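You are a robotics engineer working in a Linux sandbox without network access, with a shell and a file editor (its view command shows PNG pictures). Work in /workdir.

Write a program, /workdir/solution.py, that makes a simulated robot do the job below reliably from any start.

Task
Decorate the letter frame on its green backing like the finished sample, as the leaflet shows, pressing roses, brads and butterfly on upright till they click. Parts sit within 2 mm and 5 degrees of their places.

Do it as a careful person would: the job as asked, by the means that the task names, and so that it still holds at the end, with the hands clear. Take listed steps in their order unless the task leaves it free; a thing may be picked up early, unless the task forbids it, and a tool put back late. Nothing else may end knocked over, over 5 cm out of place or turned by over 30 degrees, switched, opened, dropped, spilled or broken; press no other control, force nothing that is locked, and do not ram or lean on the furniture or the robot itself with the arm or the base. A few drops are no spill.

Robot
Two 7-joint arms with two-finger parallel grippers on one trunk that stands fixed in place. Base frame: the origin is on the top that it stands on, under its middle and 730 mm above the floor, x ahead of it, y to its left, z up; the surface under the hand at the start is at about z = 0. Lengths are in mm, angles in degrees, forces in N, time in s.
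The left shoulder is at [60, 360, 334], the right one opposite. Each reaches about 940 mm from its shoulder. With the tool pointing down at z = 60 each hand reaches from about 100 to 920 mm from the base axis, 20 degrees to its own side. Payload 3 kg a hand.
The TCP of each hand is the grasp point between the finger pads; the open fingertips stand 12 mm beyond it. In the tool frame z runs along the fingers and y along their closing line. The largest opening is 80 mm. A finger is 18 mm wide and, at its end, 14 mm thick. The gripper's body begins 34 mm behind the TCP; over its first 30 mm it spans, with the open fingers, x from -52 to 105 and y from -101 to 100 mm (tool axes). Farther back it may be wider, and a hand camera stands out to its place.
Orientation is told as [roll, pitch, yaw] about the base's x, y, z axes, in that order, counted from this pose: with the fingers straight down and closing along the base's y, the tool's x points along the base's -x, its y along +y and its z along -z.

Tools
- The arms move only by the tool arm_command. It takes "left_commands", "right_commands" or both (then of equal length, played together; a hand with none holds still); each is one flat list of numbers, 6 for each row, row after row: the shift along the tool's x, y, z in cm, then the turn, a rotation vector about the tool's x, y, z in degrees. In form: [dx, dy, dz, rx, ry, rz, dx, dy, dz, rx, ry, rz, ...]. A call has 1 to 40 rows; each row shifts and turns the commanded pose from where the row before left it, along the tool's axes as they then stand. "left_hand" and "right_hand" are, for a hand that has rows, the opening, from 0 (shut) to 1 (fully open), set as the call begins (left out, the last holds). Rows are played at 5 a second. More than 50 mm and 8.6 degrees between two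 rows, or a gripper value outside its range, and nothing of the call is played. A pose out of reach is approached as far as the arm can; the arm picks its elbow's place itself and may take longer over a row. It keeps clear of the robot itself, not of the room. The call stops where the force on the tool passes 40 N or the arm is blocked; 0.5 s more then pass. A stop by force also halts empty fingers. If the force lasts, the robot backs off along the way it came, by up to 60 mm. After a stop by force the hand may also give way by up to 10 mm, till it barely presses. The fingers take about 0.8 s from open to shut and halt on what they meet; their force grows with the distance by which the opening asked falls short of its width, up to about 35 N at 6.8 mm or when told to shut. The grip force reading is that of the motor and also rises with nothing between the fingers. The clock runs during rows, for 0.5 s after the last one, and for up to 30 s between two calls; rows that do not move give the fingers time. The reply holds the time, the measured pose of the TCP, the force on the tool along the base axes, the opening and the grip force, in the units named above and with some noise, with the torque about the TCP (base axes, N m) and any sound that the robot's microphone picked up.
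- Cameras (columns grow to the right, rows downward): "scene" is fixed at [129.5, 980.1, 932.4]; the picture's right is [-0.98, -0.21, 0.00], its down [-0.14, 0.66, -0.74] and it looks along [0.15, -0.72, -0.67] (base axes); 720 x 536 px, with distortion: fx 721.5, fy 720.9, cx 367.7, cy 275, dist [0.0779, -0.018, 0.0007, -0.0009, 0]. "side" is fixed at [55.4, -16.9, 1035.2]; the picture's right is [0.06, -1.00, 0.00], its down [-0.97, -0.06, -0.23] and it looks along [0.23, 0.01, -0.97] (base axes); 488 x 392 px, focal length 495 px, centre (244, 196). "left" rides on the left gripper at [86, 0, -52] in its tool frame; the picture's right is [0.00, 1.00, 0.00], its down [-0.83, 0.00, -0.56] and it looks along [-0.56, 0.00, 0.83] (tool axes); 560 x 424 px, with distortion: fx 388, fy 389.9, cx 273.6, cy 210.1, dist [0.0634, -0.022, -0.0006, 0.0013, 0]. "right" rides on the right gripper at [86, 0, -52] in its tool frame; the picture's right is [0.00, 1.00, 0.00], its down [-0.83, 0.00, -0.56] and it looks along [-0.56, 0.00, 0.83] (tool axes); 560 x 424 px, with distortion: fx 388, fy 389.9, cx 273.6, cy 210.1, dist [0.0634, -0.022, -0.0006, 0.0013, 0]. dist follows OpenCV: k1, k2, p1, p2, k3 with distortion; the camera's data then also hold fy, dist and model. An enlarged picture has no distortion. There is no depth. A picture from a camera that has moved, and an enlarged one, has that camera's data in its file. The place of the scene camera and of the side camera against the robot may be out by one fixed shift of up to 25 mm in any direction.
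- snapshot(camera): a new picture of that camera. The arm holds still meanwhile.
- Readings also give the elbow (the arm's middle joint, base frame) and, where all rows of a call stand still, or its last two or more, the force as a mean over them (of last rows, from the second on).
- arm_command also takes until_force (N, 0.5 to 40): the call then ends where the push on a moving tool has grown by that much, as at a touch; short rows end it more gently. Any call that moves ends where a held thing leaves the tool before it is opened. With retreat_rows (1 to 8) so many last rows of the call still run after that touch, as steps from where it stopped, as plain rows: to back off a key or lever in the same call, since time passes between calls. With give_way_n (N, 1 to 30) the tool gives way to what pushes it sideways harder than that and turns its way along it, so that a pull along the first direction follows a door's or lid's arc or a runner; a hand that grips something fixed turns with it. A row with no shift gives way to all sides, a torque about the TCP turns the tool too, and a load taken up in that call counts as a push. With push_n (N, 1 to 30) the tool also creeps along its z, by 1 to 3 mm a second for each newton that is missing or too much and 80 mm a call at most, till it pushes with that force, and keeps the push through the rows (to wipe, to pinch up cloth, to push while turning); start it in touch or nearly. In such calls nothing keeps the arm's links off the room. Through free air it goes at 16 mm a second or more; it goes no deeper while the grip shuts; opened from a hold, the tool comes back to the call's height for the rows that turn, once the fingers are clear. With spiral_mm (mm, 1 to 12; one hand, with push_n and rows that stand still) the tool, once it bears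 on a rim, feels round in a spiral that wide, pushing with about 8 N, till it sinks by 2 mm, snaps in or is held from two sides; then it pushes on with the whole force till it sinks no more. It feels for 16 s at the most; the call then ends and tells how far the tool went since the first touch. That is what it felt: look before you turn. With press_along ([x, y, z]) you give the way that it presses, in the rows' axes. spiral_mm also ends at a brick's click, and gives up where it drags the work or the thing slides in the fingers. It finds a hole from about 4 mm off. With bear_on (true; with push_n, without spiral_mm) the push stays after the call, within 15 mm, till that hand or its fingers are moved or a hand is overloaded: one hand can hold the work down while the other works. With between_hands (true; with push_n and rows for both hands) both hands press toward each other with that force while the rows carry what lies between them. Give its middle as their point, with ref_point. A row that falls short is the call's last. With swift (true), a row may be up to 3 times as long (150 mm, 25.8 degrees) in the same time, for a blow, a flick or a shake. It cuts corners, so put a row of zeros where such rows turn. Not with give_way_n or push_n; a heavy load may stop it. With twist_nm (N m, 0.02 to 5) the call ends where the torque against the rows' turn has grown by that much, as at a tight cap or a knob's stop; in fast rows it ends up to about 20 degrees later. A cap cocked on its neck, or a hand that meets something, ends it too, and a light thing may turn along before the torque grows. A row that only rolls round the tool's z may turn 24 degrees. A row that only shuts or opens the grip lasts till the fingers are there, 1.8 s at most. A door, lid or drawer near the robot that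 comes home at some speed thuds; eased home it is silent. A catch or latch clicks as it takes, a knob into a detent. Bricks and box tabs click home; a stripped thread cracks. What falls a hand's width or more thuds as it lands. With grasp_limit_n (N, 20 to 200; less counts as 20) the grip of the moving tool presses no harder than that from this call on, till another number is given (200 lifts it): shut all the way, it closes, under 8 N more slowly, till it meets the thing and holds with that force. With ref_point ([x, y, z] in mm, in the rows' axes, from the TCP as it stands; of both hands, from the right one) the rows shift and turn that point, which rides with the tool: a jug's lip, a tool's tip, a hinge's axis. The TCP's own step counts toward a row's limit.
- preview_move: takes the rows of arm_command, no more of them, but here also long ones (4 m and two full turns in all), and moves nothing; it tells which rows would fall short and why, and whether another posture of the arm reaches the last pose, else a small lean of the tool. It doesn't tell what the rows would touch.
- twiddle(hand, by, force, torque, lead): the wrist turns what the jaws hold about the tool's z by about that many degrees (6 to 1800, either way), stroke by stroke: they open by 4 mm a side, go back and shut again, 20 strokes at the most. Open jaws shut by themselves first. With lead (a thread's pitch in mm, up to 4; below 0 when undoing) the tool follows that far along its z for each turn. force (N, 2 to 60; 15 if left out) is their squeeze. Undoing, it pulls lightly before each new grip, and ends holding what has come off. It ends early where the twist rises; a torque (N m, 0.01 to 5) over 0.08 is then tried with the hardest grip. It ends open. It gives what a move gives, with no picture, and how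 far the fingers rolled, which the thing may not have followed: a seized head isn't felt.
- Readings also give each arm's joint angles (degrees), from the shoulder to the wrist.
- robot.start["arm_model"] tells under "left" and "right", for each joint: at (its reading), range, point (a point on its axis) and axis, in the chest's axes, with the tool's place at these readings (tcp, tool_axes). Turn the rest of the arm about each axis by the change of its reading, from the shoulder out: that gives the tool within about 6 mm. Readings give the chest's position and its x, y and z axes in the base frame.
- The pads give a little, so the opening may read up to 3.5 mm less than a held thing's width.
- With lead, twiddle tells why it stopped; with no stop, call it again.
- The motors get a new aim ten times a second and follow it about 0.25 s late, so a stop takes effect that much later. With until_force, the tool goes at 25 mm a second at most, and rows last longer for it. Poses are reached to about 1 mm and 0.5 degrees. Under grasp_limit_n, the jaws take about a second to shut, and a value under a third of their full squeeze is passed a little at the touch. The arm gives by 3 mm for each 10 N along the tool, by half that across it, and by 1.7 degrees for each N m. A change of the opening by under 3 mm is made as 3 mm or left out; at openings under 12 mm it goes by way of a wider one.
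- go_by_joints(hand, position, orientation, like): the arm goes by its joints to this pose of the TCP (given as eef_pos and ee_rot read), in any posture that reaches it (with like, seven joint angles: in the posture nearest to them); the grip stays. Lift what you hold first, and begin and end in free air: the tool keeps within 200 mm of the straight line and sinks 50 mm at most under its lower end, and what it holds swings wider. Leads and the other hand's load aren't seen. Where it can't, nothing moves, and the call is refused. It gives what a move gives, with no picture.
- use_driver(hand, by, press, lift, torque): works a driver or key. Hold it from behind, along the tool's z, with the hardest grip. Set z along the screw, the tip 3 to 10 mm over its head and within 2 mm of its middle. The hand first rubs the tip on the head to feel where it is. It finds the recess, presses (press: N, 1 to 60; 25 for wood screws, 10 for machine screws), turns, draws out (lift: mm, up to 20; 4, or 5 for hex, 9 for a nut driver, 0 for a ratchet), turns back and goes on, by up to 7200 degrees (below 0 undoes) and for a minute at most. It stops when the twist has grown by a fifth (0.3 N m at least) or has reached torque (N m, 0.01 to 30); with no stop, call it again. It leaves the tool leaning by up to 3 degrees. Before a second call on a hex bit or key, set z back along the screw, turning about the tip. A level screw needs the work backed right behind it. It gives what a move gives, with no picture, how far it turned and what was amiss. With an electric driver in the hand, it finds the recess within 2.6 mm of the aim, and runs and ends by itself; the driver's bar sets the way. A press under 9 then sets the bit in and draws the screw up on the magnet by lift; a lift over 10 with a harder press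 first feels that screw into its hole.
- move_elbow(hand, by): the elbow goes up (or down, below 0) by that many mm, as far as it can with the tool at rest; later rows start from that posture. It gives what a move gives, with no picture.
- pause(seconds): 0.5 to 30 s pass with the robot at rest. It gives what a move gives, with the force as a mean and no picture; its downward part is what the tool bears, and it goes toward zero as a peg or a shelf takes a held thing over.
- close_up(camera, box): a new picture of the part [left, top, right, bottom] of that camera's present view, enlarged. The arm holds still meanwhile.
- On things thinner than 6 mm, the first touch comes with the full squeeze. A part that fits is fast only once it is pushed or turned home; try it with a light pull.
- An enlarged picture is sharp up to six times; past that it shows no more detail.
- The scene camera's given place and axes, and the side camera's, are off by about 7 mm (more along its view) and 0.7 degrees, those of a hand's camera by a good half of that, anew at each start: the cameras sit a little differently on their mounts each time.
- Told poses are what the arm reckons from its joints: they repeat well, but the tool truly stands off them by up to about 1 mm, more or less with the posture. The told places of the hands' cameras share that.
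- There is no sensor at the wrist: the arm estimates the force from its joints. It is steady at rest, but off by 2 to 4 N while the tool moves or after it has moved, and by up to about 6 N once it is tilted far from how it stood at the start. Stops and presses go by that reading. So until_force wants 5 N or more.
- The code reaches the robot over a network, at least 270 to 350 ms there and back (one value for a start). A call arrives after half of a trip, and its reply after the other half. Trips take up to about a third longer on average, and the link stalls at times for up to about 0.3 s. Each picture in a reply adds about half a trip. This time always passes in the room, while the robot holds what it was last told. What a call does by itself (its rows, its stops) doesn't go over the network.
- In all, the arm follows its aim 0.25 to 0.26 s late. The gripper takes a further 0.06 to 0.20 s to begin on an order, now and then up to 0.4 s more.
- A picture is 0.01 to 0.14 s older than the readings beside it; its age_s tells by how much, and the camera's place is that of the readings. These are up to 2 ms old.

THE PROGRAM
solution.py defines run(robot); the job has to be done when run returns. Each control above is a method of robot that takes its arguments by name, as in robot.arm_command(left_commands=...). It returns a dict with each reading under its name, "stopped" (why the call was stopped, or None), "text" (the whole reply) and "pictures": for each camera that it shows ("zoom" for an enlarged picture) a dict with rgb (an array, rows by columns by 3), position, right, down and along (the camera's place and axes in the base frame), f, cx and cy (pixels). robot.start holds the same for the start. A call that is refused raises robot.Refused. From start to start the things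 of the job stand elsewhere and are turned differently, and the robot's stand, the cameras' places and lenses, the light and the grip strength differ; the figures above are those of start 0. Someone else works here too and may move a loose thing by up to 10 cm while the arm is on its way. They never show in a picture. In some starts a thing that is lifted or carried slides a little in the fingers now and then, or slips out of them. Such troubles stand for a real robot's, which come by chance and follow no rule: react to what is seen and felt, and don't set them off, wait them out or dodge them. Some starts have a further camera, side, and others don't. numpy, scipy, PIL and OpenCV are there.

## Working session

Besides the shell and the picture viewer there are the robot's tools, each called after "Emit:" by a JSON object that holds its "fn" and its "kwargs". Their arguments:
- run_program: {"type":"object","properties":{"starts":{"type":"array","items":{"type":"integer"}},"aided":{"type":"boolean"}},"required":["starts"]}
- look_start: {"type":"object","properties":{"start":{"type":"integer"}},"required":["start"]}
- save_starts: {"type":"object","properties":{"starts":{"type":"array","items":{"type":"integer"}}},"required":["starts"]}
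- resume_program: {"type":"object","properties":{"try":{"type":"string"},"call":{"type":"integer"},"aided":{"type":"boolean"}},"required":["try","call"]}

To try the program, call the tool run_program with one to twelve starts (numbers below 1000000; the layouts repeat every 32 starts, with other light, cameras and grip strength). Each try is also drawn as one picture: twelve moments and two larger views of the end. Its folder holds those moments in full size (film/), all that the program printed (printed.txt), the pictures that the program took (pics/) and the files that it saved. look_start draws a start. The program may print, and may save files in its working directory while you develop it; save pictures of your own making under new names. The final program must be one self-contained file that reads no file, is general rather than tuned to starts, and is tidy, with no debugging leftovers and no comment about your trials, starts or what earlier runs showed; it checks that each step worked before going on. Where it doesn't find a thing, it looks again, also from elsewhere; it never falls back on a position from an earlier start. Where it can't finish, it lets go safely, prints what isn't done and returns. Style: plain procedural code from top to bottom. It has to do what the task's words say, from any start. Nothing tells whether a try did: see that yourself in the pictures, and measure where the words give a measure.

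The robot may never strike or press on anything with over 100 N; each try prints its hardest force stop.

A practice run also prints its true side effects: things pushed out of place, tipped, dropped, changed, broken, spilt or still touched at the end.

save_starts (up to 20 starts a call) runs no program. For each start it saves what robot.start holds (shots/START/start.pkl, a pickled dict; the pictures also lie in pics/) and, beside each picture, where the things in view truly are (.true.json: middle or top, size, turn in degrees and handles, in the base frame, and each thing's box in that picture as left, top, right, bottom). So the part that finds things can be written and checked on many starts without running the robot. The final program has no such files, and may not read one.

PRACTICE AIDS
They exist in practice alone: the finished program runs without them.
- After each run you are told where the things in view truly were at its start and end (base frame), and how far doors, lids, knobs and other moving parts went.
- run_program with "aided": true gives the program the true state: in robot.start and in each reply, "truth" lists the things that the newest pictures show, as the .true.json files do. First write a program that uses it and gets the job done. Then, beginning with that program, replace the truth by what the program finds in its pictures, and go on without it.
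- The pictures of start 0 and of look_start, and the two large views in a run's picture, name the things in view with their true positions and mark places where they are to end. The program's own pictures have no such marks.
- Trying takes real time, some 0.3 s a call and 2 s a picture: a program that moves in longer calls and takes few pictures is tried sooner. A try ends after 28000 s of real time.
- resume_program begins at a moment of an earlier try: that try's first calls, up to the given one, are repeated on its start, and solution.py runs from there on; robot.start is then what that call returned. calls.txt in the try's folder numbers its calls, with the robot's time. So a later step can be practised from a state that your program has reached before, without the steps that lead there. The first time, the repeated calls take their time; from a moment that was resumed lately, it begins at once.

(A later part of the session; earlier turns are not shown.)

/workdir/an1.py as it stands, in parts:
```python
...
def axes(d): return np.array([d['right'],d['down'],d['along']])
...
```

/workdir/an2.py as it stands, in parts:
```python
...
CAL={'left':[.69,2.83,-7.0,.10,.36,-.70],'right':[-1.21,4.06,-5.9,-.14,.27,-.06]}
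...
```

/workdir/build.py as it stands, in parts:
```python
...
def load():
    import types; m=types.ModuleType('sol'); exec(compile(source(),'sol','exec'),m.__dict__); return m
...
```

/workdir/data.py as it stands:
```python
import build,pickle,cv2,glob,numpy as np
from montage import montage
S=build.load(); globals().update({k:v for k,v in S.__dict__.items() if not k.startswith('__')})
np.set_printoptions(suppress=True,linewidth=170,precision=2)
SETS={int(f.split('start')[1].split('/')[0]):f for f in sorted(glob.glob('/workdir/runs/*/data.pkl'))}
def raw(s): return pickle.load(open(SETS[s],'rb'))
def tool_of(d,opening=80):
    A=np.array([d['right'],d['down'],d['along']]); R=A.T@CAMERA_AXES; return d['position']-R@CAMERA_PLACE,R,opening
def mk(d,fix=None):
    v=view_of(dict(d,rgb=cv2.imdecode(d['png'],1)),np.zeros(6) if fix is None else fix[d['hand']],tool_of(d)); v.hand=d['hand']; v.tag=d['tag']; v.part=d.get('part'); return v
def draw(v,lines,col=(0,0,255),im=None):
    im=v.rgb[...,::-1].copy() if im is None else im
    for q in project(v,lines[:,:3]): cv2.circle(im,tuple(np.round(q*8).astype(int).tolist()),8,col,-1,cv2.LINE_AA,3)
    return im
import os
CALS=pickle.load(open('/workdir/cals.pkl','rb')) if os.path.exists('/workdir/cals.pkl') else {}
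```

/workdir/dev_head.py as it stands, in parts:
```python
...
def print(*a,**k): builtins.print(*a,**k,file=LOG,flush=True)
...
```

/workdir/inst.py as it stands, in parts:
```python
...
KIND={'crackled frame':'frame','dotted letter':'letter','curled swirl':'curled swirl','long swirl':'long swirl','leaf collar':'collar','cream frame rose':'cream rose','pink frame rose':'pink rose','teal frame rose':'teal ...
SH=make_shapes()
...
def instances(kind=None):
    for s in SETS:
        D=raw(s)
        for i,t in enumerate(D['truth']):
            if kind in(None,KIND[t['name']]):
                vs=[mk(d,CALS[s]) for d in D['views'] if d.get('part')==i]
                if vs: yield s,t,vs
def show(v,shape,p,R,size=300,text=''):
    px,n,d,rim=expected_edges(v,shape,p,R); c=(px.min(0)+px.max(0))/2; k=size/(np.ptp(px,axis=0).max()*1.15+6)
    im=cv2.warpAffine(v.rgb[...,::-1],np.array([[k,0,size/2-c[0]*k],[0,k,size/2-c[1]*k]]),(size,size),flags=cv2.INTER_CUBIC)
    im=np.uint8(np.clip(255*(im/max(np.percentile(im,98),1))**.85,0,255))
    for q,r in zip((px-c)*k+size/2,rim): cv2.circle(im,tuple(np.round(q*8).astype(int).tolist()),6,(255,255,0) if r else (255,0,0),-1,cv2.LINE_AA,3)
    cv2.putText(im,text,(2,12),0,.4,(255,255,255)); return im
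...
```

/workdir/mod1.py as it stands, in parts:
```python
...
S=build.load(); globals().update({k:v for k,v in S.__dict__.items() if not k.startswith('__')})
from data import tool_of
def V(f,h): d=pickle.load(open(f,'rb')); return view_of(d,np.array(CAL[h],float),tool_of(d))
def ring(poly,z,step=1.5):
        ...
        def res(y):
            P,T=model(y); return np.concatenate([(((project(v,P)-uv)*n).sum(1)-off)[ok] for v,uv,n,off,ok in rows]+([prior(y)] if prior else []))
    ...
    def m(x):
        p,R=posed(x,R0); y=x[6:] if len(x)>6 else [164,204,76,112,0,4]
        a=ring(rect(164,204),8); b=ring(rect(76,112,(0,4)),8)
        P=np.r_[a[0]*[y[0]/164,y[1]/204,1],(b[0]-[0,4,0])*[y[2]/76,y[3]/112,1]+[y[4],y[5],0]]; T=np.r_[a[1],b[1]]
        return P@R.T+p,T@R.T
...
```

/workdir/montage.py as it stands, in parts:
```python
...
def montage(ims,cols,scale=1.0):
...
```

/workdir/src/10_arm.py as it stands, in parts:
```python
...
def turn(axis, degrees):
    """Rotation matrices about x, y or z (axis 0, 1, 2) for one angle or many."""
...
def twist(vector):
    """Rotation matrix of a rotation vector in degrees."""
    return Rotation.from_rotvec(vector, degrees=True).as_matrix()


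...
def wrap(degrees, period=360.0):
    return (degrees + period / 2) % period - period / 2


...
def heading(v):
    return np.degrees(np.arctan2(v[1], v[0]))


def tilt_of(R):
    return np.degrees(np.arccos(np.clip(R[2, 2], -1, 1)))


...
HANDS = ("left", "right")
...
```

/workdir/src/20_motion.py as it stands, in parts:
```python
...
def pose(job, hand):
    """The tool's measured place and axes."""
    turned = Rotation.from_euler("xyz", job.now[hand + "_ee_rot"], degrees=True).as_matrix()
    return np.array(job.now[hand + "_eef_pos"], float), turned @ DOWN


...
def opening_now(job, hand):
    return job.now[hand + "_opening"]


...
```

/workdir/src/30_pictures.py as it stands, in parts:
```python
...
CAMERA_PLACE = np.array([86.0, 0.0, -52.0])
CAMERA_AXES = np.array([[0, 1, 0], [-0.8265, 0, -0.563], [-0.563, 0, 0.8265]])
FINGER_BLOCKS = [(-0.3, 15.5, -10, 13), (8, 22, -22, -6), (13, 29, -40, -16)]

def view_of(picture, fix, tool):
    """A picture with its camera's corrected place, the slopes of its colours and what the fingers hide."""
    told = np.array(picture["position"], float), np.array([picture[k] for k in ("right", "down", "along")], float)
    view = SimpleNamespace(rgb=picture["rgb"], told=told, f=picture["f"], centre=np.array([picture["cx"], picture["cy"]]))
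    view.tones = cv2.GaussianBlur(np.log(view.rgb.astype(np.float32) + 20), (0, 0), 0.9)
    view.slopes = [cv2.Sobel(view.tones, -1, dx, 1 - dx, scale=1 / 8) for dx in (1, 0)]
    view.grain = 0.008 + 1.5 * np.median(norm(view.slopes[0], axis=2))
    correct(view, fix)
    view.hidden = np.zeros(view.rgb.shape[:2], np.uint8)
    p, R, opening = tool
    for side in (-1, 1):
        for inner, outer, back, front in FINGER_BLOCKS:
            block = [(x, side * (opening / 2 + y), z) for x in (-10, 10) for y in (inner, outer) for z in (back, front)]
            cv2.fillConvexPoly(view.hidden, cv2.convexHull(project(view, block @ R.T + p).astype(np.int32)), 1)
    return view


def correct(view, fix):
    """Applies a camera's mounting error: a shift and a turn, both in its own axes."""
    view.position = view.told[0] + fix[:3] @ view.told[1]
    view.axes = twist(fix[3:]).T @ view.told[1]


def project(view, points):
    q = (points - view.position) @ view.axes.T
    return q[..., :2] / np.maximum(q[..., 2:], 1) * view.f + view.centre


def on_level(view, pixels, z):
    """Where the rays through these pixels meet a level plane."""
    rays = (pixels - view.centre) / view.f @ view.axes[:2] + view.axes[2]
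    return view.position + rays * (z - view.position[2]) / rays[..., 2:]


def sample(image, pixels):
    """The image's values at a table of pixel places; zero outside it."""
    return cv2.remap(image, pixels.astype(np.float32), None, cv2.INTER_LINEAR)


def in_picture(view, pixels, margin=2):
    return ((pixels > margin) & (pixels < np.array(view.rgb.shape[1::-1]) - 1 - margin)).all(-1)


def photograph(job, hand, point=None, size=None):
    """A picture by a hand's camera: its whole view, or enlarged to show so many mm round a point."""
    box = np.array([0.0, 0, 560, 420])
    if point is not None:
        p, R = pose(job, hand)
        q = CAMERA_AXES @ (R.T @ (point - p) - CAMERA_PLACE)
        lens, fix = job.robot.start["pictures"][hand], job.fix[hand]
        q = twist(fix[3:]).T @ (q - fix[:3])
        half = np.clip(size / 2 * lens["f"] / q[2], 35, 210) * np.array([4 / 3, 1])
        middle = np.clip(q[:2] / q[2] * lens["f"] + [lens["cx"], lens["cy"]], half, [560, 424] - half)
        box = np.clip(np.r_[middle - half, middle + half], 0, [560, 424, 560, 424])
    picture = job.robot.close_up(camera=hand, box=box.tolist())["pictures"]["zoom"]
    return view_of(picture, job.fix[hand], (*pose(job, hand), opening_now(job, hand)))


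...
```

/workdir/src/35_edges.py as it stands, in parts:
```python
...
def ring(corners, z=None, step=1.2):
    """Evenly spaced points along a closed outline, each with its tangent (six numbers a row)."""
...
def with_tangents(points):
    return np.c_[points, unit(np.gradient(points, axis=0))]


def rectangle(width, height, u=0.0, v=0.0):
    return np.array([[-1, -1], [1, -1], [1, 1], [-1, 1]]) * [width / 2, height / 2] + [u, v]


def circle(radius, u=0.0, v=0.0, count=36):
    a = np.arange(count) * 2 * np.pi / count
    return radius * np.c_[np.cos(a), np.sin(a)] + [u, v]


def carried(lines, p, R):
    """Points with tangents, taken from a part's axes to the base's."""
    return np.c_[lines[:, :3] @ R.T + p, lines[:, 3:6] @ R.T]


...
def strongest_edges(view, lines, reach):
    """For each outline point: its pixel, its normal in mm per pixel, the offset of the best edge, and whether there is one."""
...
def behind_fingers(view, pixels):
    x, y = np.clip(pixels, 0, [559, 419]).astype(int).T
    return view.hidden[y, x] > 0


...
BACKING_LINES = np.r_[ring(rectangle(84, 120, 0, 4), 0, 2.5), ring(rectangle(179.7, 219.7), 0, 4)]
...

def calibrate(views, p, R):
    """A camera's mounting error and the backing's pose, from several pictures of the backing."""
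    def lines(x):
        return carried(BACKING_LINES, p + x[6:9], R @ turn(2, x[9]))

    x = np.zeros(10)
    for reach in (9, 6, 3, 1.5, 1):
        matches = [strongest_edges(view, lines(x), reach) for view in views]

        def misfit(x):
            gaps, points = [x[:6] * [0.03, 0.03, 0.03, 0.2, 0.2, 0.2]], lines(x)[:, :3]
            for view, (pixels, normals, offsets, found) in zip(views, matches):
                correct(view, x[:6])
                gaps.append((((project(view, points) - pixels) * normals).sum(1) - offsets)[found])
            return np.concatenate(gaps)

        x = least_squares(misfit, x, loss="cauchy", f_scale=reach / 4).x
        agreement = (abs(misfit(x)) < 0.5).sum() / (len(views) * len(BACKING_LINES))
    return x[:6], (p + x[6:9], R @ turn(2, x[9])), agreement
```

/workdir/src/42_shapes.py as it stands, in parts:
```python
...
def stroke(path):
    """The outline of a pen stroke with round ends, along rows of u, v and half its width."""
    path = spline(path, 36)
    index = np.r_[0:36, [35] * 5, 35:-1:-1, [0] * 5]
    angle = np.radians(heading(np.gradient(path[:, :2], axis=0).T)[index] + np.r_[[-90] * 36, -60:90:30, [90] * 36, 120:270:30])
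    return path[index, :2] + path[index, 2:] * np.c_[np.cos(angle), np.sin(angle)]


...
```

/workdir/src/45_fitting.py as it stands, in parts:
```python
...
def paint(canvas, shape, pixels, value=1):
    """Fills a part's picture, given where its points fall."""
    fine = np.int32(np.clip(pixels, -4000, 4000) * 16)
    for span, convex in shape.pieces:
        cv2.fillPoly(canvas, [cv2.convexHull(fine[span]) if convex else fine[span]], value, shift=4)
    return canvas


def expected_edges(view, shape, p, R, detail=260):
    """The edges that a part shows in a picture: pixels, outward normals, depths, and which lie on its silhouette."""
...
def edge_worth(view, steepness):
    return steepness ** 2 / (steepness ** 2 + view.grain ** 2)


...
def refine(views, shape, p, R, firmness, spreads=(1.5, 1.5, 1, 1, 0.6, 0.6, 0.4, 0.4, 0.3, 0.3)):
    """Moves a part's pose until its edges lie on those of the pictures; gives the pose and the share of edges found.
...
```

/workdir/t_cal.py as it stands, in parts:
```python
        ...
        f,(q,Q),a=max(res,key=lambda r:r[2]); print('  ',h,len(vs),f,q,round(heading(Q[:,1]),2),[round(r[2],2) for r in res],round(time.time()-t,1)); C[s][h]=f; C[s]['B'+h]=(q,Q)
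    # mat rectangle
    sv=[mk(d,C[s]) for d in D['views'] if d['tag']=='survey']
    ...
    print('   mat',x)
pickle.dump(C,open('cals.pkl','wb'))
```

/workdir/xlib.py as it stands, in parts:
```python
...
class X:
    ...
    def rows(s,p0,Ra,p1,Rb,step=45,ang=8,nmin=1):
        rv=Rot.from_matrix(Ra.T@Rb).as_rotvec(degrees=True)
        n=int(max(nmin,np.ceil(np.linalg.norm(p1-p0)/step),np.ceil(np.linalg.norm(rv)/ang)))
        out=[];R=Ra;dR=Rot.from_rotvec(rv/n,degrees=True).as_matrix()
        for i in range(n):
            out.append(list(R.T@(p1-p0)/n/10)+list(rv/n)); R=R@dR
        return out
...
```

```bash
cd /workdir && python3 - <<'E'
s=open('src/30_pictures.py').read()
a=s.index('def view_of'); b=s.index('def correct')
s=s[:a]+'''def view_of(picture, fix, tcp, opening):
    """A picture with its camera's corrected place, the slopes of its colours and what the fingers hide."""
    R = np.array([picture[k] for k in ("right", "down", "along")], float).T @ CAMERA_AXES
    view = SimpleNamespace(rgb=picture["rgb"], f=picture["f"], centre=np.array([picture["cx"], picture["cy"]]),
                           tool=(tcp, R), opening=opening, directions=None)
    view.tones = cv2.GaussianBlur(np.log(view.rgb.astype(np.float32) + 20), (0, 0), 0.9)
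    view.slopes = [cv2.Sobel(view.tones, -1, dx, 1 - dx, scale=1 / 8) for dx in (1, 0)]
    view.grain = 0.008 + 1.5 * np.median(norm(view.slopes[0], axis=2))
    correct(view, fix)
    view.hidden = np.zeros(view.rgb.shape[:2], np.uint8)
    for side in (-1, 1):
        for inner, outer, back, front in FINGER_BLOCKS:
            block = [(x, side * (opening / 2 + y), z) for x in (-10, 10) for y in (inner, outer) for z in (back, front)]
            cv2.fillConvexPoly(view.hidden, cv2.convexHull(project(view, block @ R.T + tcp).astype(np.int32)), 1)
    return view


'''+s[b:]
s=s.replace('''    view.position = view.told[0] + fix[:3] @ view.told[1]
    view.axes = twist(fix[3:]).T @ view.told[1]''','''    p, R = view.tool
    view.position = p + R @ (CAMERA_PLACE + fix[:3] @ CAMERA_AXES)
    view.axes = twist(fix[3:]).T @ CAMERA_AXES @ R.T''')
s=s.replace("return view_of(picture, job.fix[hand], (*pose(job, hand), opening_now(job, hand)))","return view_of(picture, job.fix[hand], pose(job, hand)[0], opening_now(job, hand))")
s=s.replace("CAMERA_AXES = np.array([[0, 1, 0], [-0.8265, 0, -0.563], [-0.563, 0, 0.8265]])","CAMERA_AXES = np.array([[0, 1, 0], [-1, 0, 0], [0, 0, 1]]) @ turn(1, 34.26)")
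open('src/30_pictures.py','w').write(s)
s=open('src/35_edges.py').read()
a=s.index('def calibrate')
s=s[:a]+'''def finger_lines(view):
    """The fingers' ends and the edges of their metal backs, where the camera sees them."""
    ends = [((8.3, 2, 10.2), (8.3, 12, 10.2)), ((9, 9.1, -3), (9, 9.1, 7)), ((9, 13.95, -3), (9, 13.95, 7))]
    lines = [(np.linspace(*end, 12) + [0, view.opening / 2, 0]) * [1, side, 1] for end in ends for side in (1, -1)]
    return carried(np.concatenate([with_tangents(line) for line in lines]), *view.tool)


def calibrate(views, p, R):
    """A camera's mounting error and the backing's pose, from several pictures of the backing and the fingers."""
    def lines(view, x):
        return np.r_[carried(BACKING_LINES, p + x[6:9], R @ turn(2, x[9])), finger_lines(view)]

    x = np.zeros(10)
    for reach in (9, 6, 3, 2, 1.2, 0.8):
        matches = []
        for view in views:
            correct(view, x[:6])
            pixels, normals, offsets, found = strongest_edges(view, lines(view, x), reach)
            on_finger = np.arange(len(pixels)) >= len(BACKING_LINES)
            matches.append((pixels, normals, offsets, found * np.where(on_finger, 3 * (reach < 3), ~behind_fingers(view, pixels))))

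        def misfit(x):
            gaps = [x[:6] * [0.03, 0.03, 0.03, 0.2, 0.2, 0.2]]
            for view, (pixels, normals, offsets, weights) in zip(views, matches):
                correct(view, x[:6])
                gap = ((project(view, lines(view, x)[:, :3]) - pixels) * normals).sum(1) - offsets
                gaps.append((gap * weights)[weights > 0])
            return np.concatenate(gaps)

        x = least_squares(misfit, x, loss="cauchy", f_scale=max(reach / 4, 0.4)).x
        agreement = (abs(misfit(x)) < 0.5).sum() / (len(views) * len(pixels))
    return x[:6], (p + x[6:9], R @ turn(2, x[9])), agreement
'''
open('src/35_edges.py','w').write(s)
s=open('data.py').read()
a=s.index('def tool_of'); b=s.index('def draw')
s=s[:a]+'''def tool_of(d):
    A=np.array([d['right'],d['down'],d['along']]); R=A.T@CAMERA_AXES; return d['position']-R@(CAMERA_PLACE+d.get('m',0)),R
def mk(d,fix=None):
    v=view_of(dict(d,rgb=cv2.imdecode(d['png'],1)),np.zeros(6) if fix is None else fix[d['hand']],tool_of(d)[0],80); v.hand=d['hand']; v.tag=d['tag']; v.part=d.get('part'); return v
'''+s[b:]
s=s.replace("def raw(s): return pickle.load(open(SETS[s],'rb'))","""def raw(s):
    D=pickle.load(open(SETS[s],'rb'))
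    for d in D['views']: d['m']=np.array([3.58,-.05,2.44]) if (s,d['hand'])==(39,'left') else np.array([.42,0,.12])
    return D""")
open('data.py','w').write(s)
s=open('mod1.py').read().replace("return view_of(d,np.array(CAL[h],float),tool_of(d))","return view_of(d,np.array(CAL[h],float),tool_of(d)[0],80)"); open('mod1.py','w').write(s)
s=open('t_cal.py').read(); s=s[:s.index('    # mat rect')]+"pickle.dump(C,open('cals.pkl','wb'))\n"; open('t_cal.py','w').write(s)
E
python3 -c "
from data import *
print(CAMERA_AXES.round(4).tolist())
for s in SETS: print(s,CALS[s]['left'],CALS[s]['right'],CALS[s]['Bleft'][0],CALS[s]['Bright'][0])
d=pickle.load(open('shots/0/start.pkl','rb')); print(d['left_ee_rot'],[d['pictures']['left'][k].round(5).tolist() for k in('right','down','along')])"; python3 t_cal.py
```

```text
[[0.0, 1.0, 0.0], [-0.8265, 0.0, -0.5629], [-0.5629, 0.0, 0.8265]]
34 [ 2.79 -2.72  1.41  0.2   0.06 -0.39] [-1.86 -1.71  1.73  0.27  0.09  0.32] [ 350.19 -105.52   13.02] [ 351.49 -104.15   12.45]
45 [ 1.62 -2.65 -4.3   0.15 -0.14  0.41] [-0.68  3.76  7.98  0.22 -0.06  0.13] [350.06 -54.42  13.52] [348.34 -54.7   13.03]
39 [-3.73  9.34 -9.79  0.27  0.04  0.26] [ 1.31  0.26  1.85 -0.09  0.28  0.27] [349.67  95.68  13.91] [348.93  94.95  12.4 ]
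52 [-2.05  2.46 -3.31  0.31 -0.11 -0.5 ] [-2.26  1.54 -2.63  0.13  0.16  0.16] [349.12  95.48  13.25] [348.81  95.69  12.91]
56 [ 0.89 -2.    3.64  0.16  0.79 -0.58] [-1.96  4.44  1.54  0.02  0.16 -0.16] [350.47  -5.15  14.13] [350.91  -4.03  12.53]
60 [-0.88 -1.14  2.9   0.08 -0.5   0.05] [-3.53  3.08  1.82  0.02  0.    0.33] [350.75  -4.23  14.  ] [351.06  -3.16  12.09]
[0.0, 0.0, 0.0] [[-0.0016, 1.0, -0.0012], [0.8266, 0.002, 0.5628], [0.5628, -0.0001, -0.8266]]
34 rough [ 348. -106.   14.] 180.0
   left 5 [ 3.33 -2.76  0.57  0.26 -0.06 -0.35] [ 350.14 -105.41   13.55] 0.02 [np.float64(0.66), np.float64(0.83)] 0.6
   right 5 [-2.12 -2.14  1.67  0.27  0.14  0.33] [ 351.52 -104.17   12.4 ] -0.08 [np.float64(0.66), np.float64(0.82)] 0.5
45 rough [349. -56.  14.] 180.0
   left 5 [ 1.47 -3.08 -4.57  0.14 -0.1   0.16] [350.1  -54.42  13.61] 0.07 [np.float64(0.66), np.float64(0.83)] 0.5
   right 5 [-1.23  3.28  8.29  0.23  0.08 -0.02] [348.46 -54.69  12.7 ] 0.04 [np.float64(0.61), np.float64(0.78)] 0.6
39 rough [351.  99.  14.] 180.0
   left 5 [-3.24  4.48 -9.23  0.18 -0.05 -0.12] [349.68  95.67  13.44] 0.23 [np.float64(0.48), np.float64(0.81)] 0.7
   right 5 [ 2.04 -0.28  1.61 -0.12  0.14  0.11] [348.83  94.98  12.47] 0.11 [np.float64(0.74), np.float64(0.84)] 0.6
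52 rough [350.  97.  14.] 180.0
   left 5 [-1.65  2.27 -3.74  0.35 -0.21 -0.28] [349.09  95.56  13.5 ] 0.03 [np.float64(0.73), np.float64(0.82)] 0.6
   right 5 [-2.72  1.41 -2.59  0.19  0.27  0.12] [348.88  95.72  12.83] -0.07 [np.float64(0.74), np.float64(0.84)] 0.6
56 rough [346. -10.  14.] 180.0
   left 5 [ 1.35 -2.37  3.44  0.17  0.69 -0.49] [350.46  -5.09  14.18] 0.11 [np.float64(0.64), np.float64(0.81)] 0.6
   right 5 [-1.62  3.68  1.78 -0.03  0.07  0.04] [350.91  -4.01  12.2 ] 0.01 [np.float64(0.66), np.float64(0.83)] 0.6
60 rough [351.  -7.  14.] 180.0
   left 5 [-1.76 -1.33  2.9   0.12 -0.31 -0.05] [350.77  -4.36  14.  ] -0.03 [np.float64(0.64), np.float64(0.81)] 0.6
   right 5 [-4.06  2.35  1.45 -0.06  0.1   0.38] [351.09  -3.26  12.24] -0.03 [np.float64(0.74), np.float64(0.83)] 0.6
```

```bash
cd /workdir && cat > src/50_spotting.py <<'E'
# ---------------------------------------------------------------- telling which part lies how

def direction_maps(view):
    """For eight directions of an edge's normal, how good such an edge is at each pixel."""
    if view.directions is None:
        gx, gy = view.slopes
        xx, xy, yy = ((a * b).sum(2) for a, b in ((gx, gx), (gx, gy), (gy, gy)))
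        worth = edge_worth(view, np.sqrt(xx + yy)) * (view.hidden == 0)
        cos, sin = (xx - yy) / (xx + yy + 1e-9), 2 * xy / (xx + yy + 1e-9)
        view.directions = [np.float32(worth * (0.5 + 0.5 * (cos * np.cos(a) + sin * np.sin(a))) ** 4) for a in np.arange(8) * np.pi / 4]
    return view.directions


def resting(shape, R, point):
    """The origin of a part that is turned like this and rests with its middle over a point of a level surface."""
    p = point - R @ shape.middle
    p[2] = point[2] - (shape.cloud @ R[2]).min()
    return p


def scan(view, shape, turns, point, reach, keep=3):
    """The likeliest poses of a part that rests within reach of a point, turned in one of these ways."""
    scale = view.f / ((point - view.position) @ view.axes[2])
    cell = max(scale * (0.3 + shape.radius / 24), 1.0)
    span, pad = int(reach * scale / cell) + 1, int((reach + 1.5 * shape.radius + 20) * scale / cell) + 3
    corner = project(view, point) - pad * cell
    width = np.ones((int(cell * 0.8) * 2 + 1,) * 2, np.uint8)
    shrink = np.array([[cell, 0, corner[0]], [0, cell, corner[1]]])
    maps = [cv2.warpAffine(cv2.dilate(m, width), shrink, (2 * pad, 2 * pad), flags=cv2.WARP_INVERSE_MAP) for m in direction_maps(view)]
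    maps = np.array([cv2.GaussianBlur(m, (0, 0), 0.6) - 0.7 * cv2.blur(m, (9, 9)) for m in maps])
    windows = np.lib.stride_tricks.sliding_window_view(maps, (2 * span + 1,) * 2, (1, 2))
    ranked = []
    for R in turns:
        p = resting(shape, R, point)
        pixels, normals, _, _ = expected_edges(view, shape, p, R, 70)
        x, y = np.clip(np.rint((pixels - corner) / cell).astype(int) - span, 0, windows.shape[1] - 1).T
        votes = windows[np.rint(heading(normals.T) / 22.5).astype(int) % 8, y, x].mean(0)
        shift = (np.array(np.unravel_index(votes.argmax(), votes.shape))[::-1] - span) * cell
        middle = p + R @ shape.middle
        ranked.append((votes.max(), p + on_level(view, project(view, middle) + shift, middle[2]) - middle, R))
    return [(p, R) for _, p, R in sorted(ranked, key=lambda r: -r[0])[:keep]]


def tint_of(rgb):
    """How much redder and how much bluer than green a colour is."""
    tone = np.log(np.asarray(rgb, float) + 4)
    return tone[..., ::2] - tone[..., 1:2]


def colour_within(view, shape, p, R):
    mask = paint(np.zeros_like(view.hidden), shape, project(view, shape.cloud @ R.T + p))
    return cv2.mean(view.rgb, cv2.erode(mask, None) & ~view.hidden)[:3]


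def ways_to_lie(kind, tipped):
    """The turns in which a kind of part may rest: on its underside, or tipped over."""
    spec = KINDS[kind]
    if not tipped:
        return turn(2, np.arange(0, spec.period, np.clip(260 / spec.shape.radius, 3, 12)))
    spins = turn(2, np.arange(0, 360, 20) if "rose" in kind else [0])
    return [turn(2, yaw) @ turn(0, tilt) @ spin for tilt in spec.tipped for yaw in range(0, 360, 15) for spin in spins]
E
cat > t3.py <<'E'
from inst import *
import time,sys
S.KINDS=KINDS={k:SimpleNamespace(shape=SH[k],period={'collar':72,'pearl':1}.get(k,360),tipped={'teal rose':[62],'pink rose':[45],'cream rose':[38],'pearl':[98,125,150,175],'brass brad':[35,90,180],'steel brad':[35,90,180]}.get(k,[])) for k in SH}
rng=np.random.default_rng(0); rows=[]; ims=[]
for s,t,vs in instances():
    k=KIND[t['name']]
    if k=='frame': continue
    for v in vs[:2]:
        c=np.array(t['centre'],float); B,BR=CALS[s]['B'+v.hand]; c[2]=B[2]-14+(6 if t['foot_top_z'][0]>3 else 0); c[:2]+=rng.normal(0,3,2); res={}
        t0=time.time()
        for kk in SH:
            if kk=='frame': continue
            for tip in (False,True):
                if tip and (not KINDS[kk].tipped or t['tilt']<20 and 'rose' in kk): continue
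                sh=SH[kk]; r=[refine([v],sh,p,R,[0,0,1,.06,.06,0],(1+sh.radius/30,1+sh.radius/30,1,1,.6,.6,.4,.3,.3)) for p,R in scan(v,sh,ways_to_lie(kk,tip),c,sh.radius*.6+8)]
                res[kk,tip]=max(r,key=lambda a:a[2])
        mine=max([a for a in res if a[0]==k],key=lambda a:res[a][2]); p,R,sc=res[mine]; other=sorted([a for a in res if a[0]!=k],key=lambda a:-res[a][2])
        rows.append(dict(s=s,k=k,tag=v.tag,hand=v.hand,t=t,res={a:(*b,colour_within(v,SH[a[0]],b[0],b[1])) for a,b in res.items()},mine=mine))
        dy=wrap(heading(R[:,0])-t['yaw'],KINDS[k].period); dp=p+R@SH[k].middle-t['centre']
        bad=abs(tilt_of(R)-t['tilt'])>7 or (abs(dy)>4 and t['tilt']<20) or sc<res[other[0]][2]
        if bad or t['tilt']>20: print(s,k,v.tag,'tilt',t['tilt'],round(tilt_of(R)),'dyaw',round(dy,1),'sc',round(sc,2),[(a[0],int(a[1]),round(float(res[a][2]),2)) for a in other[:2]],round(time.time()-t0,1),'BAD'*int(bad),flush=True); ims.append(show(v,SH[k],p,R,150,f'{s} {k} {t["tilt"]}'))
pickle.dump(rows,open('rows.pkl','wb')); cv2.imwrite('v/a.png',montage(ims,10))
E
(time python3 t3.py) 2>&1 | tail -70
```

```text
34 long swirl top tilt 18 3 dyaw 2.4 sc 0.63 [('brass brad', 1, 0.67), ('steel brad', 1, 0.67)] 0.7 BAD
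34 long swirl side tilt 18 14 dyaw -4.2 sc 0.64 [('brass brad', 1, 0.64), ('steel brad', 1, 0.64)] 0.7 BAD
34 collar top tilt 7 6 dyaw 0.3 sc 0.84 [('brass brad', 1, 0.98), ('steel brad', 1, 0.98)] 0.7 BAD
34 collar top tilt 0 0 dyaw -0.1 sc 0.92 [('brass brad', 1, 0.97), ('steel brad', 1, 0.97)] 0.7 BAD
34 teal rose top tilt 62 63 dyaw 1.3 sc 0.79 [('pearl', 0, 0.59), ('brass brad', 1, 0.58)] 1.4 
34 brass brad top tilt 0 176 dyaw -52.2 sc 0.89 [('steel brad', 1, 0.89), ('pearl', 0, 0.61)] 0.8 BAD
34 pearl top tilt 98 92 dyaw -0.0 sc 0.87 [('brass brad', 1, 0.51), ('steel brad', 1, 0.51)] 1.5 
34 pearl side tilt 98 98 dyaw -0.2 sc 0.93 [('brass brad', 1, 0.54), ('steel brad', 1, 0.54)] 1.4 
45 curled swirl top tilt 11 3 dyaw -1.2 sc 0.75 [('brass brad', 1, 0.65), ('steel brad', 1, 0.65)] 0.8 BAD
45 collar top tilt 0 0 dyaw -0.3 sc 0.93 [('brass brad', 1, 0.96), ('steel brad', 1, 0.96)] 0.8 BAD
45 collar top tilt 0 0 dyaw 0.2 sc 0.93 [('brass brad', 1, 0.96), ('steel brad', 1, 0.96)] 0.7 BAD
45 butterfly top tilt 24 20 dyaw 0.5 sc 0.69 [('pearl', 1, 0.71), ('brass brad', 1, 0.69)] 1.4 BAD
45 butterfly side tilt 24 24 dyaw 0.4 sc 0.72 [('pearl', 1, 0.75), ('pearl', 0, 0.73)] 1.4 BAD
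45 pearl top tilt 137 137 dyaw 0.1 sc 0.96 [('brass brad', 1, 0.57), ('steel brad', 1, 0.57)] 1.4 
39 collar top tilt 0 0 dyaw 0.0 sc 0.92 [('brass brad', 1, 0.98), ('steel brad', 1, 0.98)] 0.7 BAD
39 collar top tilt 0 0 dyaw -0.3 sc 0.92 [('brass brad', 1, 0.97), ('steel brad', 1, 0.97)] 0.7 BAD
39 teal rose top tilt 62 63 dyaw -0.8 sc 0.8 [('pearl', 0, 0.62), ('pearl', 1, 0.59)] 1.4 
39 teal rose side tilt 62 63 dyaw 0.6 sc 0.74 [('pearl', 1, 0.66), ('pearl', 0, 0.62)] 1.3 
39 butterfly top tilt 0 1 dyaw 0.3 sc 0.76 [('pearl', 1, 0.79), ('brass brad', 1, 0.73)] 0.7 BAD
39 brass brad top tilt 0 177 dyaw -119.7 sc 0.88 [('steel brad', 1, 0.88), ('pearl', 0, 0.7)] 0.7 BAD
39 steel brad top tilt 0 177 dyaw 167.7 sc 0.95 [('brass brad', 1, 0.95), ('brass brad', 0, 0.73)] 0.7 BAD
39 steel brad top tilt 0 179 dyaw -115.5 sc 0.96 [('brass brad', 1, 0.96), ('brass brad', 0, 0.74)] 0.8 BAD
39 pearl top tilt 167 167 dyaw 0.0 sc 0.97 [('brass brad', 1, 0.5), ('steel brad', 1, 0.5)] 1.4 
39 pearl side tilt 167 167 dyaw -0.4 sc 0.98 [('brass brad', 1, 0.58), ('steel brad', 1, 0.58)] 1.4 
52 collar top tilt 0 1 dyaw -0.0 sc 0.93 [('brass brad', 1, 0.97), ('steel brad', 1, 0.97)] 0.7 BAD
52 collar top tilt 0 1 dyaw -0.2 sc 0.92 [('brass brad', 1, 0.97), ('steel brad', 1, 0.97)] 0.7 BAD
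52 cream rose top tilt 38 38 dyaw -0.1 sc 0.7 [('pearl', 1, 0.55), ('brass brad', 1, 0.53)] 1.4 
52 cream rose side tilt 38 38 dyaw 0.2 sc 0.61 [('pearl', 0, 0.47), ('brass brad', 1, 0.46)] 1.3 
52 teal rose top tilt 62 62 dyaw -0.2 sc 0.78 [('brass brad', 1, 0.55), ('steel brad', 1, 0.55)] 1.4 
52 teal rose side tilt 62 62 dyaw 0.1 sc 0.87 [('pearl', 0, 0.76), ('pearl', 1, 0.74)] 1.4 
52 butterfly side tilt 0 2 dyaw 0.6 sc 0.77 [('pearl', 0, 0.81), ('steel brad', 1, 0.79)] 0.7 BAD
52 brass brad top tilt 0 177 dyaw -127.2 sc 0.91 [('steel brad', 1, 0.91), ('pearl', 0, 0.77)] 0.7 BAD
56 long swirl side tilt 9 5 dyaw -1.3 sc 0.59 [('brass brad', 1, 0.66), ('steel brad', 1, 0.66)] 0.7 BAD
56 collar top tilt 0 0 dyaw -0.2 sc 0.91 [('brass brad', 1, 0.98), ('steel brad', 1, 0.98)] 0.7 BAD
56 collar top tilt 0 0 dyaw 0.3 sc 0.93 [('brass brad', 1, 0.97), ('steel brad', 1, 0.97)] 0.7 BAD
56 steel brad top tilt 180 177 dyaw -64.9 sc 0.97 [('brass brad', 1, 0.97), ('brass brad', 0, 0.66)] 1.4 
56 steel brad side tilt 180 180 dyaw -50.1 sc 0.87 [('brass brad', 1, 0.87), ('brass brad', 0, 0.61)] 1.3 
60 collar top tilt 0 0 dyaw -0.5 sc 0.92 [('brass brad', 1, 0.97), ('steel brad', 1, 0.97)] 0.7 BAD
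60 collar top tilt 0 1 dyaw -0.5 sc 0.91 [('brass brad', 1, 0.96), ('steel brad', 1, 0.96)] 0.7 BAD
60 cream rose top tilt 38 38 dyaw 0.1 sc 0.71 [('brass brad', 1, 0.59), ('steel brad', 1, 0.59)] 1.4 
60 cream rose side tilt 38 40 dyaw 2.5 sc 0.43 [('pearl', 1, 0.51), ('pearl', 0, 0.43)] 1.4 BAD
60 brass brad top tilt 90 88 dyaw 0.5 sc 0.94 [('steel brad', 1, 0.94), ('pearl', 1, 0.59)] 1.4 
60 brass brad side tilt 90 90 dyaw 0.5 sc 0.91 [('steel brad', 1, 0.91), ('pearl', 1, 0.57)] 1.3 
60 steel brad top tilt 0 179 dyaw -10.8 sc 0.91 [('brass brad', 1, 0.91), ('brass brad', 0, 0.76)] 0.7 BAD
60 steel brad top tilt 0 179 dyaw -51.2 sc 0.95 [('brass brad', 1, 0.95), ('brass brad', 0, 0.73)] 0.8 BAD
60 pearl side tilt 0 7 dyaw 0.3 sc 0.8 [('brass brad', 1, 0.68), ('steel brad', 1, 0.68)] 0.7 BAD

real	2m18.303s
user	2m18.284s
sys	0m0.168s
```

View /workdir/v/a.png

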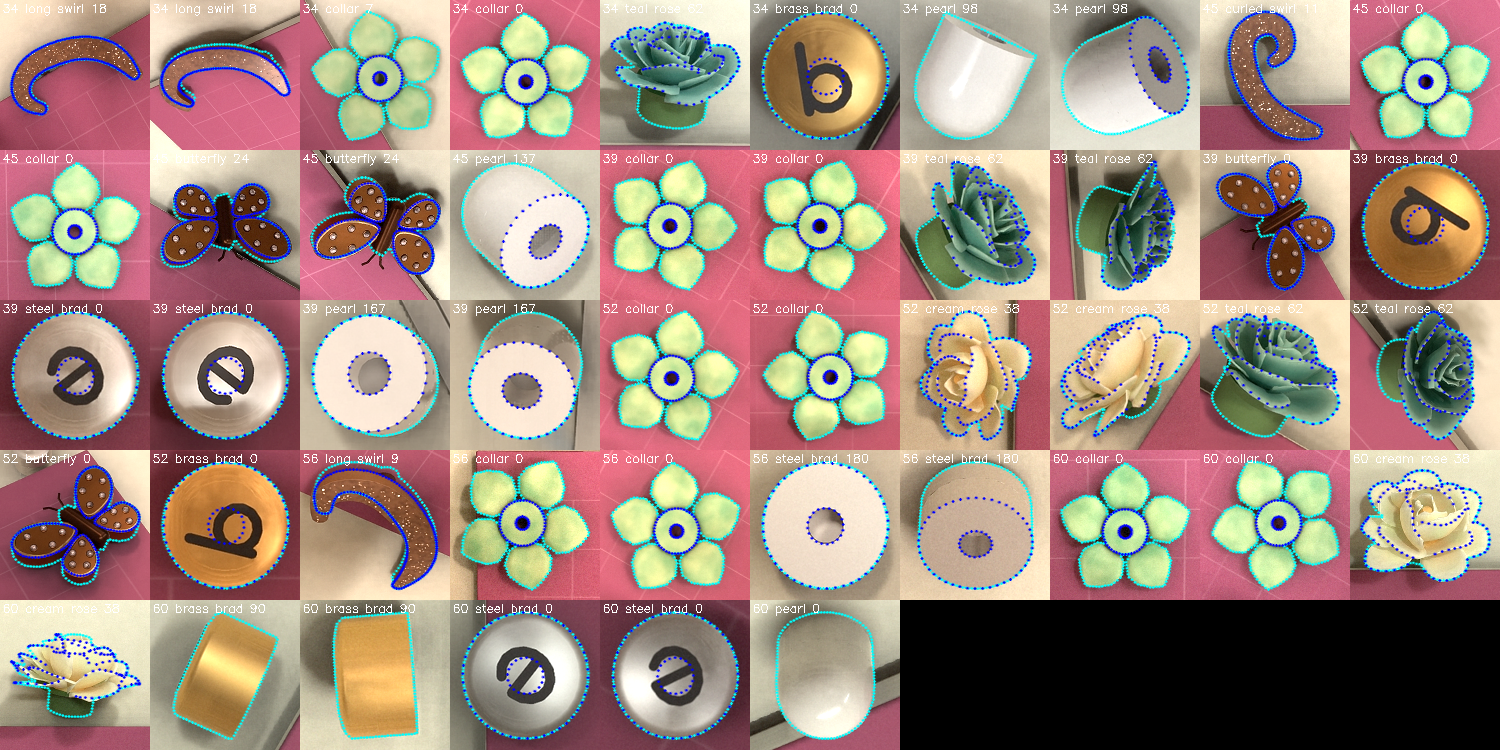

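```bash
cd /workdir && cat > t4.py <<'E'
from inst import *
rows=pickle.load(open('rows.pkl','rb')); ref={}
for s in SETS:
    D=raw(s)
    for h in HANDS:
        B,BR=CALS[s]['B'+h]; c=[];m=[]
        for d in D['views']:
            if d['tag']=='cal' and d['hand']==h:
                v=mk(d,CALS[s]); P=np.c_[circle(25),np.zeros(36)]@BR.T+B; c.append(np.median(sample(v.rgb,project(v,P)[None])[0],0))
                P=np.c_[ring(rectangle(215,250),0,10)[:,:2]]; P=np.c_[P,np.full(len(P),-8)]@BR.T+B; q=project(v,P); m.append(np.median(sample(v.rgb,q[in_picture(v,q)][None])[0],0))
        ref[s,h]=(np.median(tint_of(np.array(c)),0),np.median(tint_of(np.array(m)),0)); print(s,h,*ref[s,h],np.std(tint_of(np.array(c)),0),np.median(c,0))
pickle.dump(ref,open('ref.pkl','wb'))
for k in SH:
    for tag in('top','side'):
        r=[a for a in rows if a['k']==k and a['tag']==tag]
        if not r: continue
        T=np.array([tint_of(a['res'][a['mine']][3]) for a in r]); o=np.array([ref[a['s'],a['hand']][0] for a in r]); m=np.array([ref[a['s'],a['hand']][1] for a in r]); 
        w=T-(o+m)/2+[.75,-.35]
        print(f'{k:13s}',tag,T.mean(0),T.std(0),'| wb',w.mean(0),w.std(0),w.min(0),w.max(0))
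E
python3 t4.py
```

```text
34 left [ 0.34 -0.58] [0.7 0.3] [0.03 0.02] [149.5 104.5  57. ]
34 right [ 0.4  -0.61] [0.78 0.25] [0.01 0.01] [177.5 117.   61. ]
45 left [ 0.38 -0.62] [0.71 0.27] [0.01 0.03] [128.  86.  44.]
45 right [ 0.39 -0.6 ] [0.74 0.25] [0.01 0.02] [138.   92.5  49. ]
39 left [ 0.41 -0.65] [0.76 0.23] [0.02 0.02] [169.  111.   55.5]
39 right [ 0.41 -0.65] [0.78 0.22] [0.02 0.01] [151.  99.  50.]
52 left [ 0.43 -0.65] [0.77 0.19] [0.02 0.02] [192.5 123.5  62.5]
52 right [ 0.41 -0.64] [0.78 0.22] [0.02 0.01] [157. 103.  53.]
56 left [ 0.45 -0.71] [0.8  0.19] [0.02 0.03] [155.5  97.5  46. ]
56 right [ 0.41 -0.66] [0.8 0.2] [0.01 0.01] [192. 127.  64.]
60 left [ 0.36 -0.65] [0.69 0.22] [0.02 0.02] [125.  86.  43.]
60 right [ 0.37 -0.61] [0.72 0.25] [0.01 0.  ] [161.  110.5  58. ]
curled swirl  top [ 0.33 -0.2 ] [0.04 0.04] | wb [ 0.5  -0.36] [0.04 0.04] [ 0.46 -0.44] [ 0.58 -0.31]
curled swirl  side [ 0.46 -0.35] [0.03 0.06] | wb [ 0.63 -0.5 ] [0.03 0.05] [ 0.6  -0.57] [ 0.66 -0.42]
long swirl    top [ 0.41 -0.28] [0.05 0.05] | wb [ 0.58 -0.44] [0.04 0.05] [ 0.54 -0.53] [ 0.66 -0.38]
long swirl    side [ 0.43 -0.31] [0.05 0.06] | wb [ 0.6  -0.46] [0.04 0.04] [ 0.55 -0.5 ] [ 0.67 -0.38]
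letter        top [ 0.4  -0.36] [0.03 0.03] | wb [ 0.57 -0.52] [0.02 0.02] [ 0.54 -0.54] [ 0.6  -0.49]
letter        side [ 0.47 -0.48] [0.03 0.04] | wb [ 0.64 -0.63] [0.02 0.04] [ 0.61 -0.7 ] [ 0.68 -0.6 ]
butterfly     top [ 0.54 -0.59] [0.05 0.05] | wb [ 0.73 -0.75] [0.03 0.02] [ 0.69 -0.78] [ 0.77 -0.72]
butterfly     side [ 0.53 -0.53] [0.04 0.03] | wb [ 0.71 -0.68] [0.02 0.02] [ 0.68 -0.71] [ 0.74 -0.65]
collar        top [-0.12 -0.43] [0.04 0.04] | wb [ 0.05 -0.58] [0.02 0.02] [ 0.02 -0.62] [ 0.07 -0.55]
collar        side [-0.14 -0.43] [0.03 0.02] | wb [ 0.03 -0.57] [0.01 0.02] [ 0.01 -0.6 ] [ 0.05 -0.55]
pearl         top [ 0.08 -0.09] [0.05 0.03] | wb [ 0.26 -0.24] [0.02 0.02] [ 0.25 -0.26] [ 0.3  -0.21]
pearl         side [ 0.12 -0.11] [0.07 0.03] | wb [ 0.3  -0.25] [0.04 0.03] [ 0.27 -0.27] [ 0.36 -0.2 ]
brass brad    top [ 0.35 -0.64] [0.07 0.07] | wb [ 0.53 -0.79] [0.05 0.06] [ 0.48 -0.89] [ 0.62 -0.71]
brass brad    side [ 0.45 -0.63] [0.09 0.03] | wb [ 0.61 -0.76] [0.06 0.04] [ 0.54 -0.81] [ 0.7  -0.72]
steel brad    top [ 0.07 -0.08] [0.05 0.04] | wb [ 0.26 -0.23] [0.03 0.02] [ 0.22 -0.28] [ 0.31 -0.19]
steel brad    side [ 0.19 -0.07] [0.06 0.05] | wb [ 0.37 -0.21] [0.04 0.03] [ 0.29 -0.26] [ 0.41 -0.18]
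teal rose     top [-0.32 -0.2 ] [0.04 0.05] | wb [-0.15 -0.35] [0.02 0.04] [-0.18 -0.44] [-0.11 -0.32]
teal rose     side [-0.32 -0.21] [0.04 0.04] | wb [-0.15 -0.36] [0.02 0.04] [-0.18 -0.46] [-0.12 -0.32]
pink rose     top [0.53 0.01] [0.04 0.03] | wb [ 0.7  -0.14] [0.02 0.02] [ 0.66 -0.16] [ 0.73 -0.12]
pink rose     side [0.51 0.02] [0.01 0.02] | wb [ 0.68 -0.12] [0.02 0.01] [ 0.66 -0.14] [ 0.71 -0.11]
cream rose    top [ 0.12 -0.32] [0.06 0.06] | wb [ 0.3  -0.47] [0.02 0.03] [ 0.27 -0.52] [ 0.35 -0.44]
cream rose    side [ 0.11 -0.32] [0.05 0.05] | wb [ 0.3  -0.47] [0.02 0.02] [ 0.27 -0.51] [ 0.33 -0.44]
```

```bash
cd /workdir
cat > t5.py <<'E'
from inst import *
for k in('curled swirl','long swirl','butterfly'):
    P=SH[k].top[:,:2]
    if k=='butterfly': P=np.r_[P,stroke([(0,-8.8,3.4),(0,8.8,3.4)])]
    P=np.concatenate([P+d*.5*SH[k].top[:,3:5] for d in(-.8,-.4,0,.4,.8)]) if k!='butterfly' else P
    out=[]
    for th in range(0,180,2):
        R=turn(2,th)[:2,:2]; Q=P@R[:,::-1]   # x along pad, y closing
        for x0 in np.arange(-30,30,1.):
            m=abs(Q[:,0]-x0)<9; w=abs(Q[:,0]-x0)<10.5
            if m.sum()<20: continue
            ys=np.sort(Q[w,1]); cuts=np.r_[0,np.where(np.diff(ys)>21)[0]+1,len(ys)]
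            for a,b in zip(cuts,cuts[1:]):
                q=Q[m&(Q[:,1]>=ys[a])&(Q[:,1]<=ys[b-1])]
                if len(q)<20: continue
                lo,hi=q[:,1].min(),q[:,1].max(); A=q[q[:,1]<lo+.12,0]; B=q[q[:,1]>hi-.12,0]
                ov=min(A.max()-B.mean(),B.mean()-A.min()); ov=max(ov,min(B.max()-A.mean(),A.mean()-B.min()))
                c=np.array([x0,(lo+hi)/2])@R[:,::-1].T
                if ov>0: out.append((round(ov,1),th,c.round(1).tolist(),round(hi-lo,1),round((A.mean()+B.mean())/2-x0,1)))
    print(k,'centroid',P.mean(0).round(1)); seen=[]
    for o in sorted(out,key=lambda o:-min(o[0],5)+.15*norm(o[2])+.3*abs(o[4])):
        if all(abs(wrap(o[1]-t,180))>9 for t in seen): seen.append(o[1]); print('   ',*o)
D=raw(52); vs=[mk(d,CALS[52]) for d in D['views'] if d['tag']=='cal' and d['hand']=='left']; B,BR=CALS[52]['Bleft']; ims=[]
for v in vs:
    for c in((94,0),):
        g=np.linspace(-25,25,250); P=np.stack([*np.meshgrid(g+c[0],-g+c[1]),np.zeros((250,250))],-1)@BR.T+B; im=sample(v.rgb,project(v,P))[...,::-1].copy(); cv2.putText(im,str(((v.position-B)@BR).round()),(2,12),0,.4,(255,255,255)); ims.append(im)
cv2.imwrite('v/a.png',montage(ims,5))
E
python3 t5.py; df -h /workdir | tail -1; du -sh runs
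```

```text
curled swirl centroid [1.5 1.7]
    8.5 44 [1.9, -16.2] 12.3 -1.6
    0.5 112 [6.7, -0.5] 58.7 0.1
    0.5 162 [-5.2, 1.7] 24.2 -4.2
    1.2 144 [-4.6, 8.3] 26.0 -5.2
    0.1 6 [0.2, 0.0] 27.6 7.6
    0.5 172 [-1.6, 4.3] 27.4 -7.7
    0.3 92 [-5.0, 0.8] 53.6 -7.7
    0.1 102 [-4.7, -1.7] 55.9 -8.3
    0.2 82 [-8.4, 5.1] 48.2 -8.5
    0.1 122 [-4.3, -8.2] 56.3 -8.6
    0.0 58 [-7.4, 12.7] 39.4 -7.7
    0.1 68 [-8.7, 10.5] 42.3 -8.6
    0.0 132 [-4.9, -15.5] 48.4 -8.9
    0.1 20 [-3.2, 21.2] 30.3 -7.8
    0.0 32 [-5.3, 20.3] 32.0 -8.4
long swirl centroid [-0.9  0.9]
    8.7 174 [8.4, 0.1] 12.6 -0.5
    8.5 164 [6.6, -8.1] 13.0 -2.0
    8.3 148 [2.3, -17.9] 13.1 -0.4
    8.8 16 [7.0, 15.5] 13.5 -1.5
    8.7 36 [3.7, 21.2] 14.7 0.1
    8.5 56 [0.1, 23.4] 16.9 0.3
    5.5 138 [-2.2, -23.6] 12.7 -0.3
    7.2 78 [-4.8, 25.4] 16.8 0.6
    0.0 88 [2.0, -0.1] 67.0 8.2
    0.2 98 [6.5, 4.0] 62.0 8.4
    0.1 68 [2.8, -6.4] 67.7 8.7
    1.2 128 [-8.9, -29.3] 11.5 -1.1
    0.1 108 [11.0, 11.5] 52.2 8.7
    0.0 118 [8.4, 14.0] 49.8 8.3
    0.1 46 [4.8, -23.9] 46.8 8.9
butterfly centroid [-0.   0.6]
    8.9 90 [-0.0, -1.1] 26.5 0.0
    6.5 16 [2.4, 4.8] 51.4 0.8
    6.5 164 [-2.4, 4.8] 51.4 -0.8
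    7.7 76 [-10.6, -1.0] 30.8 -0.8
    7.7 104 [10.6, -1.0] 30.8 0.8
    3.9 0 [0.0, -7.0] 40.3 0.7
    0.1 32 [3.5, 1.0] 53.0 -0.2
    0.1 148 [-3.5, 1.0] 53.0 0.2
    0.4 54 [-10.7, 0.6] 32.5 -3.5
    0.4 126 [10.7, 0.6] 32.5 3.5
    1.1 44 [16.8, -3.2] 38.5 7.6
    1.1 136 [-16.8, -3.2] 38.5 -7.6
    0.6 66 [25.0, -2.8] 34.6 8.3
    0.6 114 [-25.0, -2.8] 34.6 -8.3
/dev/vda        252G  2.1G   80G   3% /
566M	runs
```

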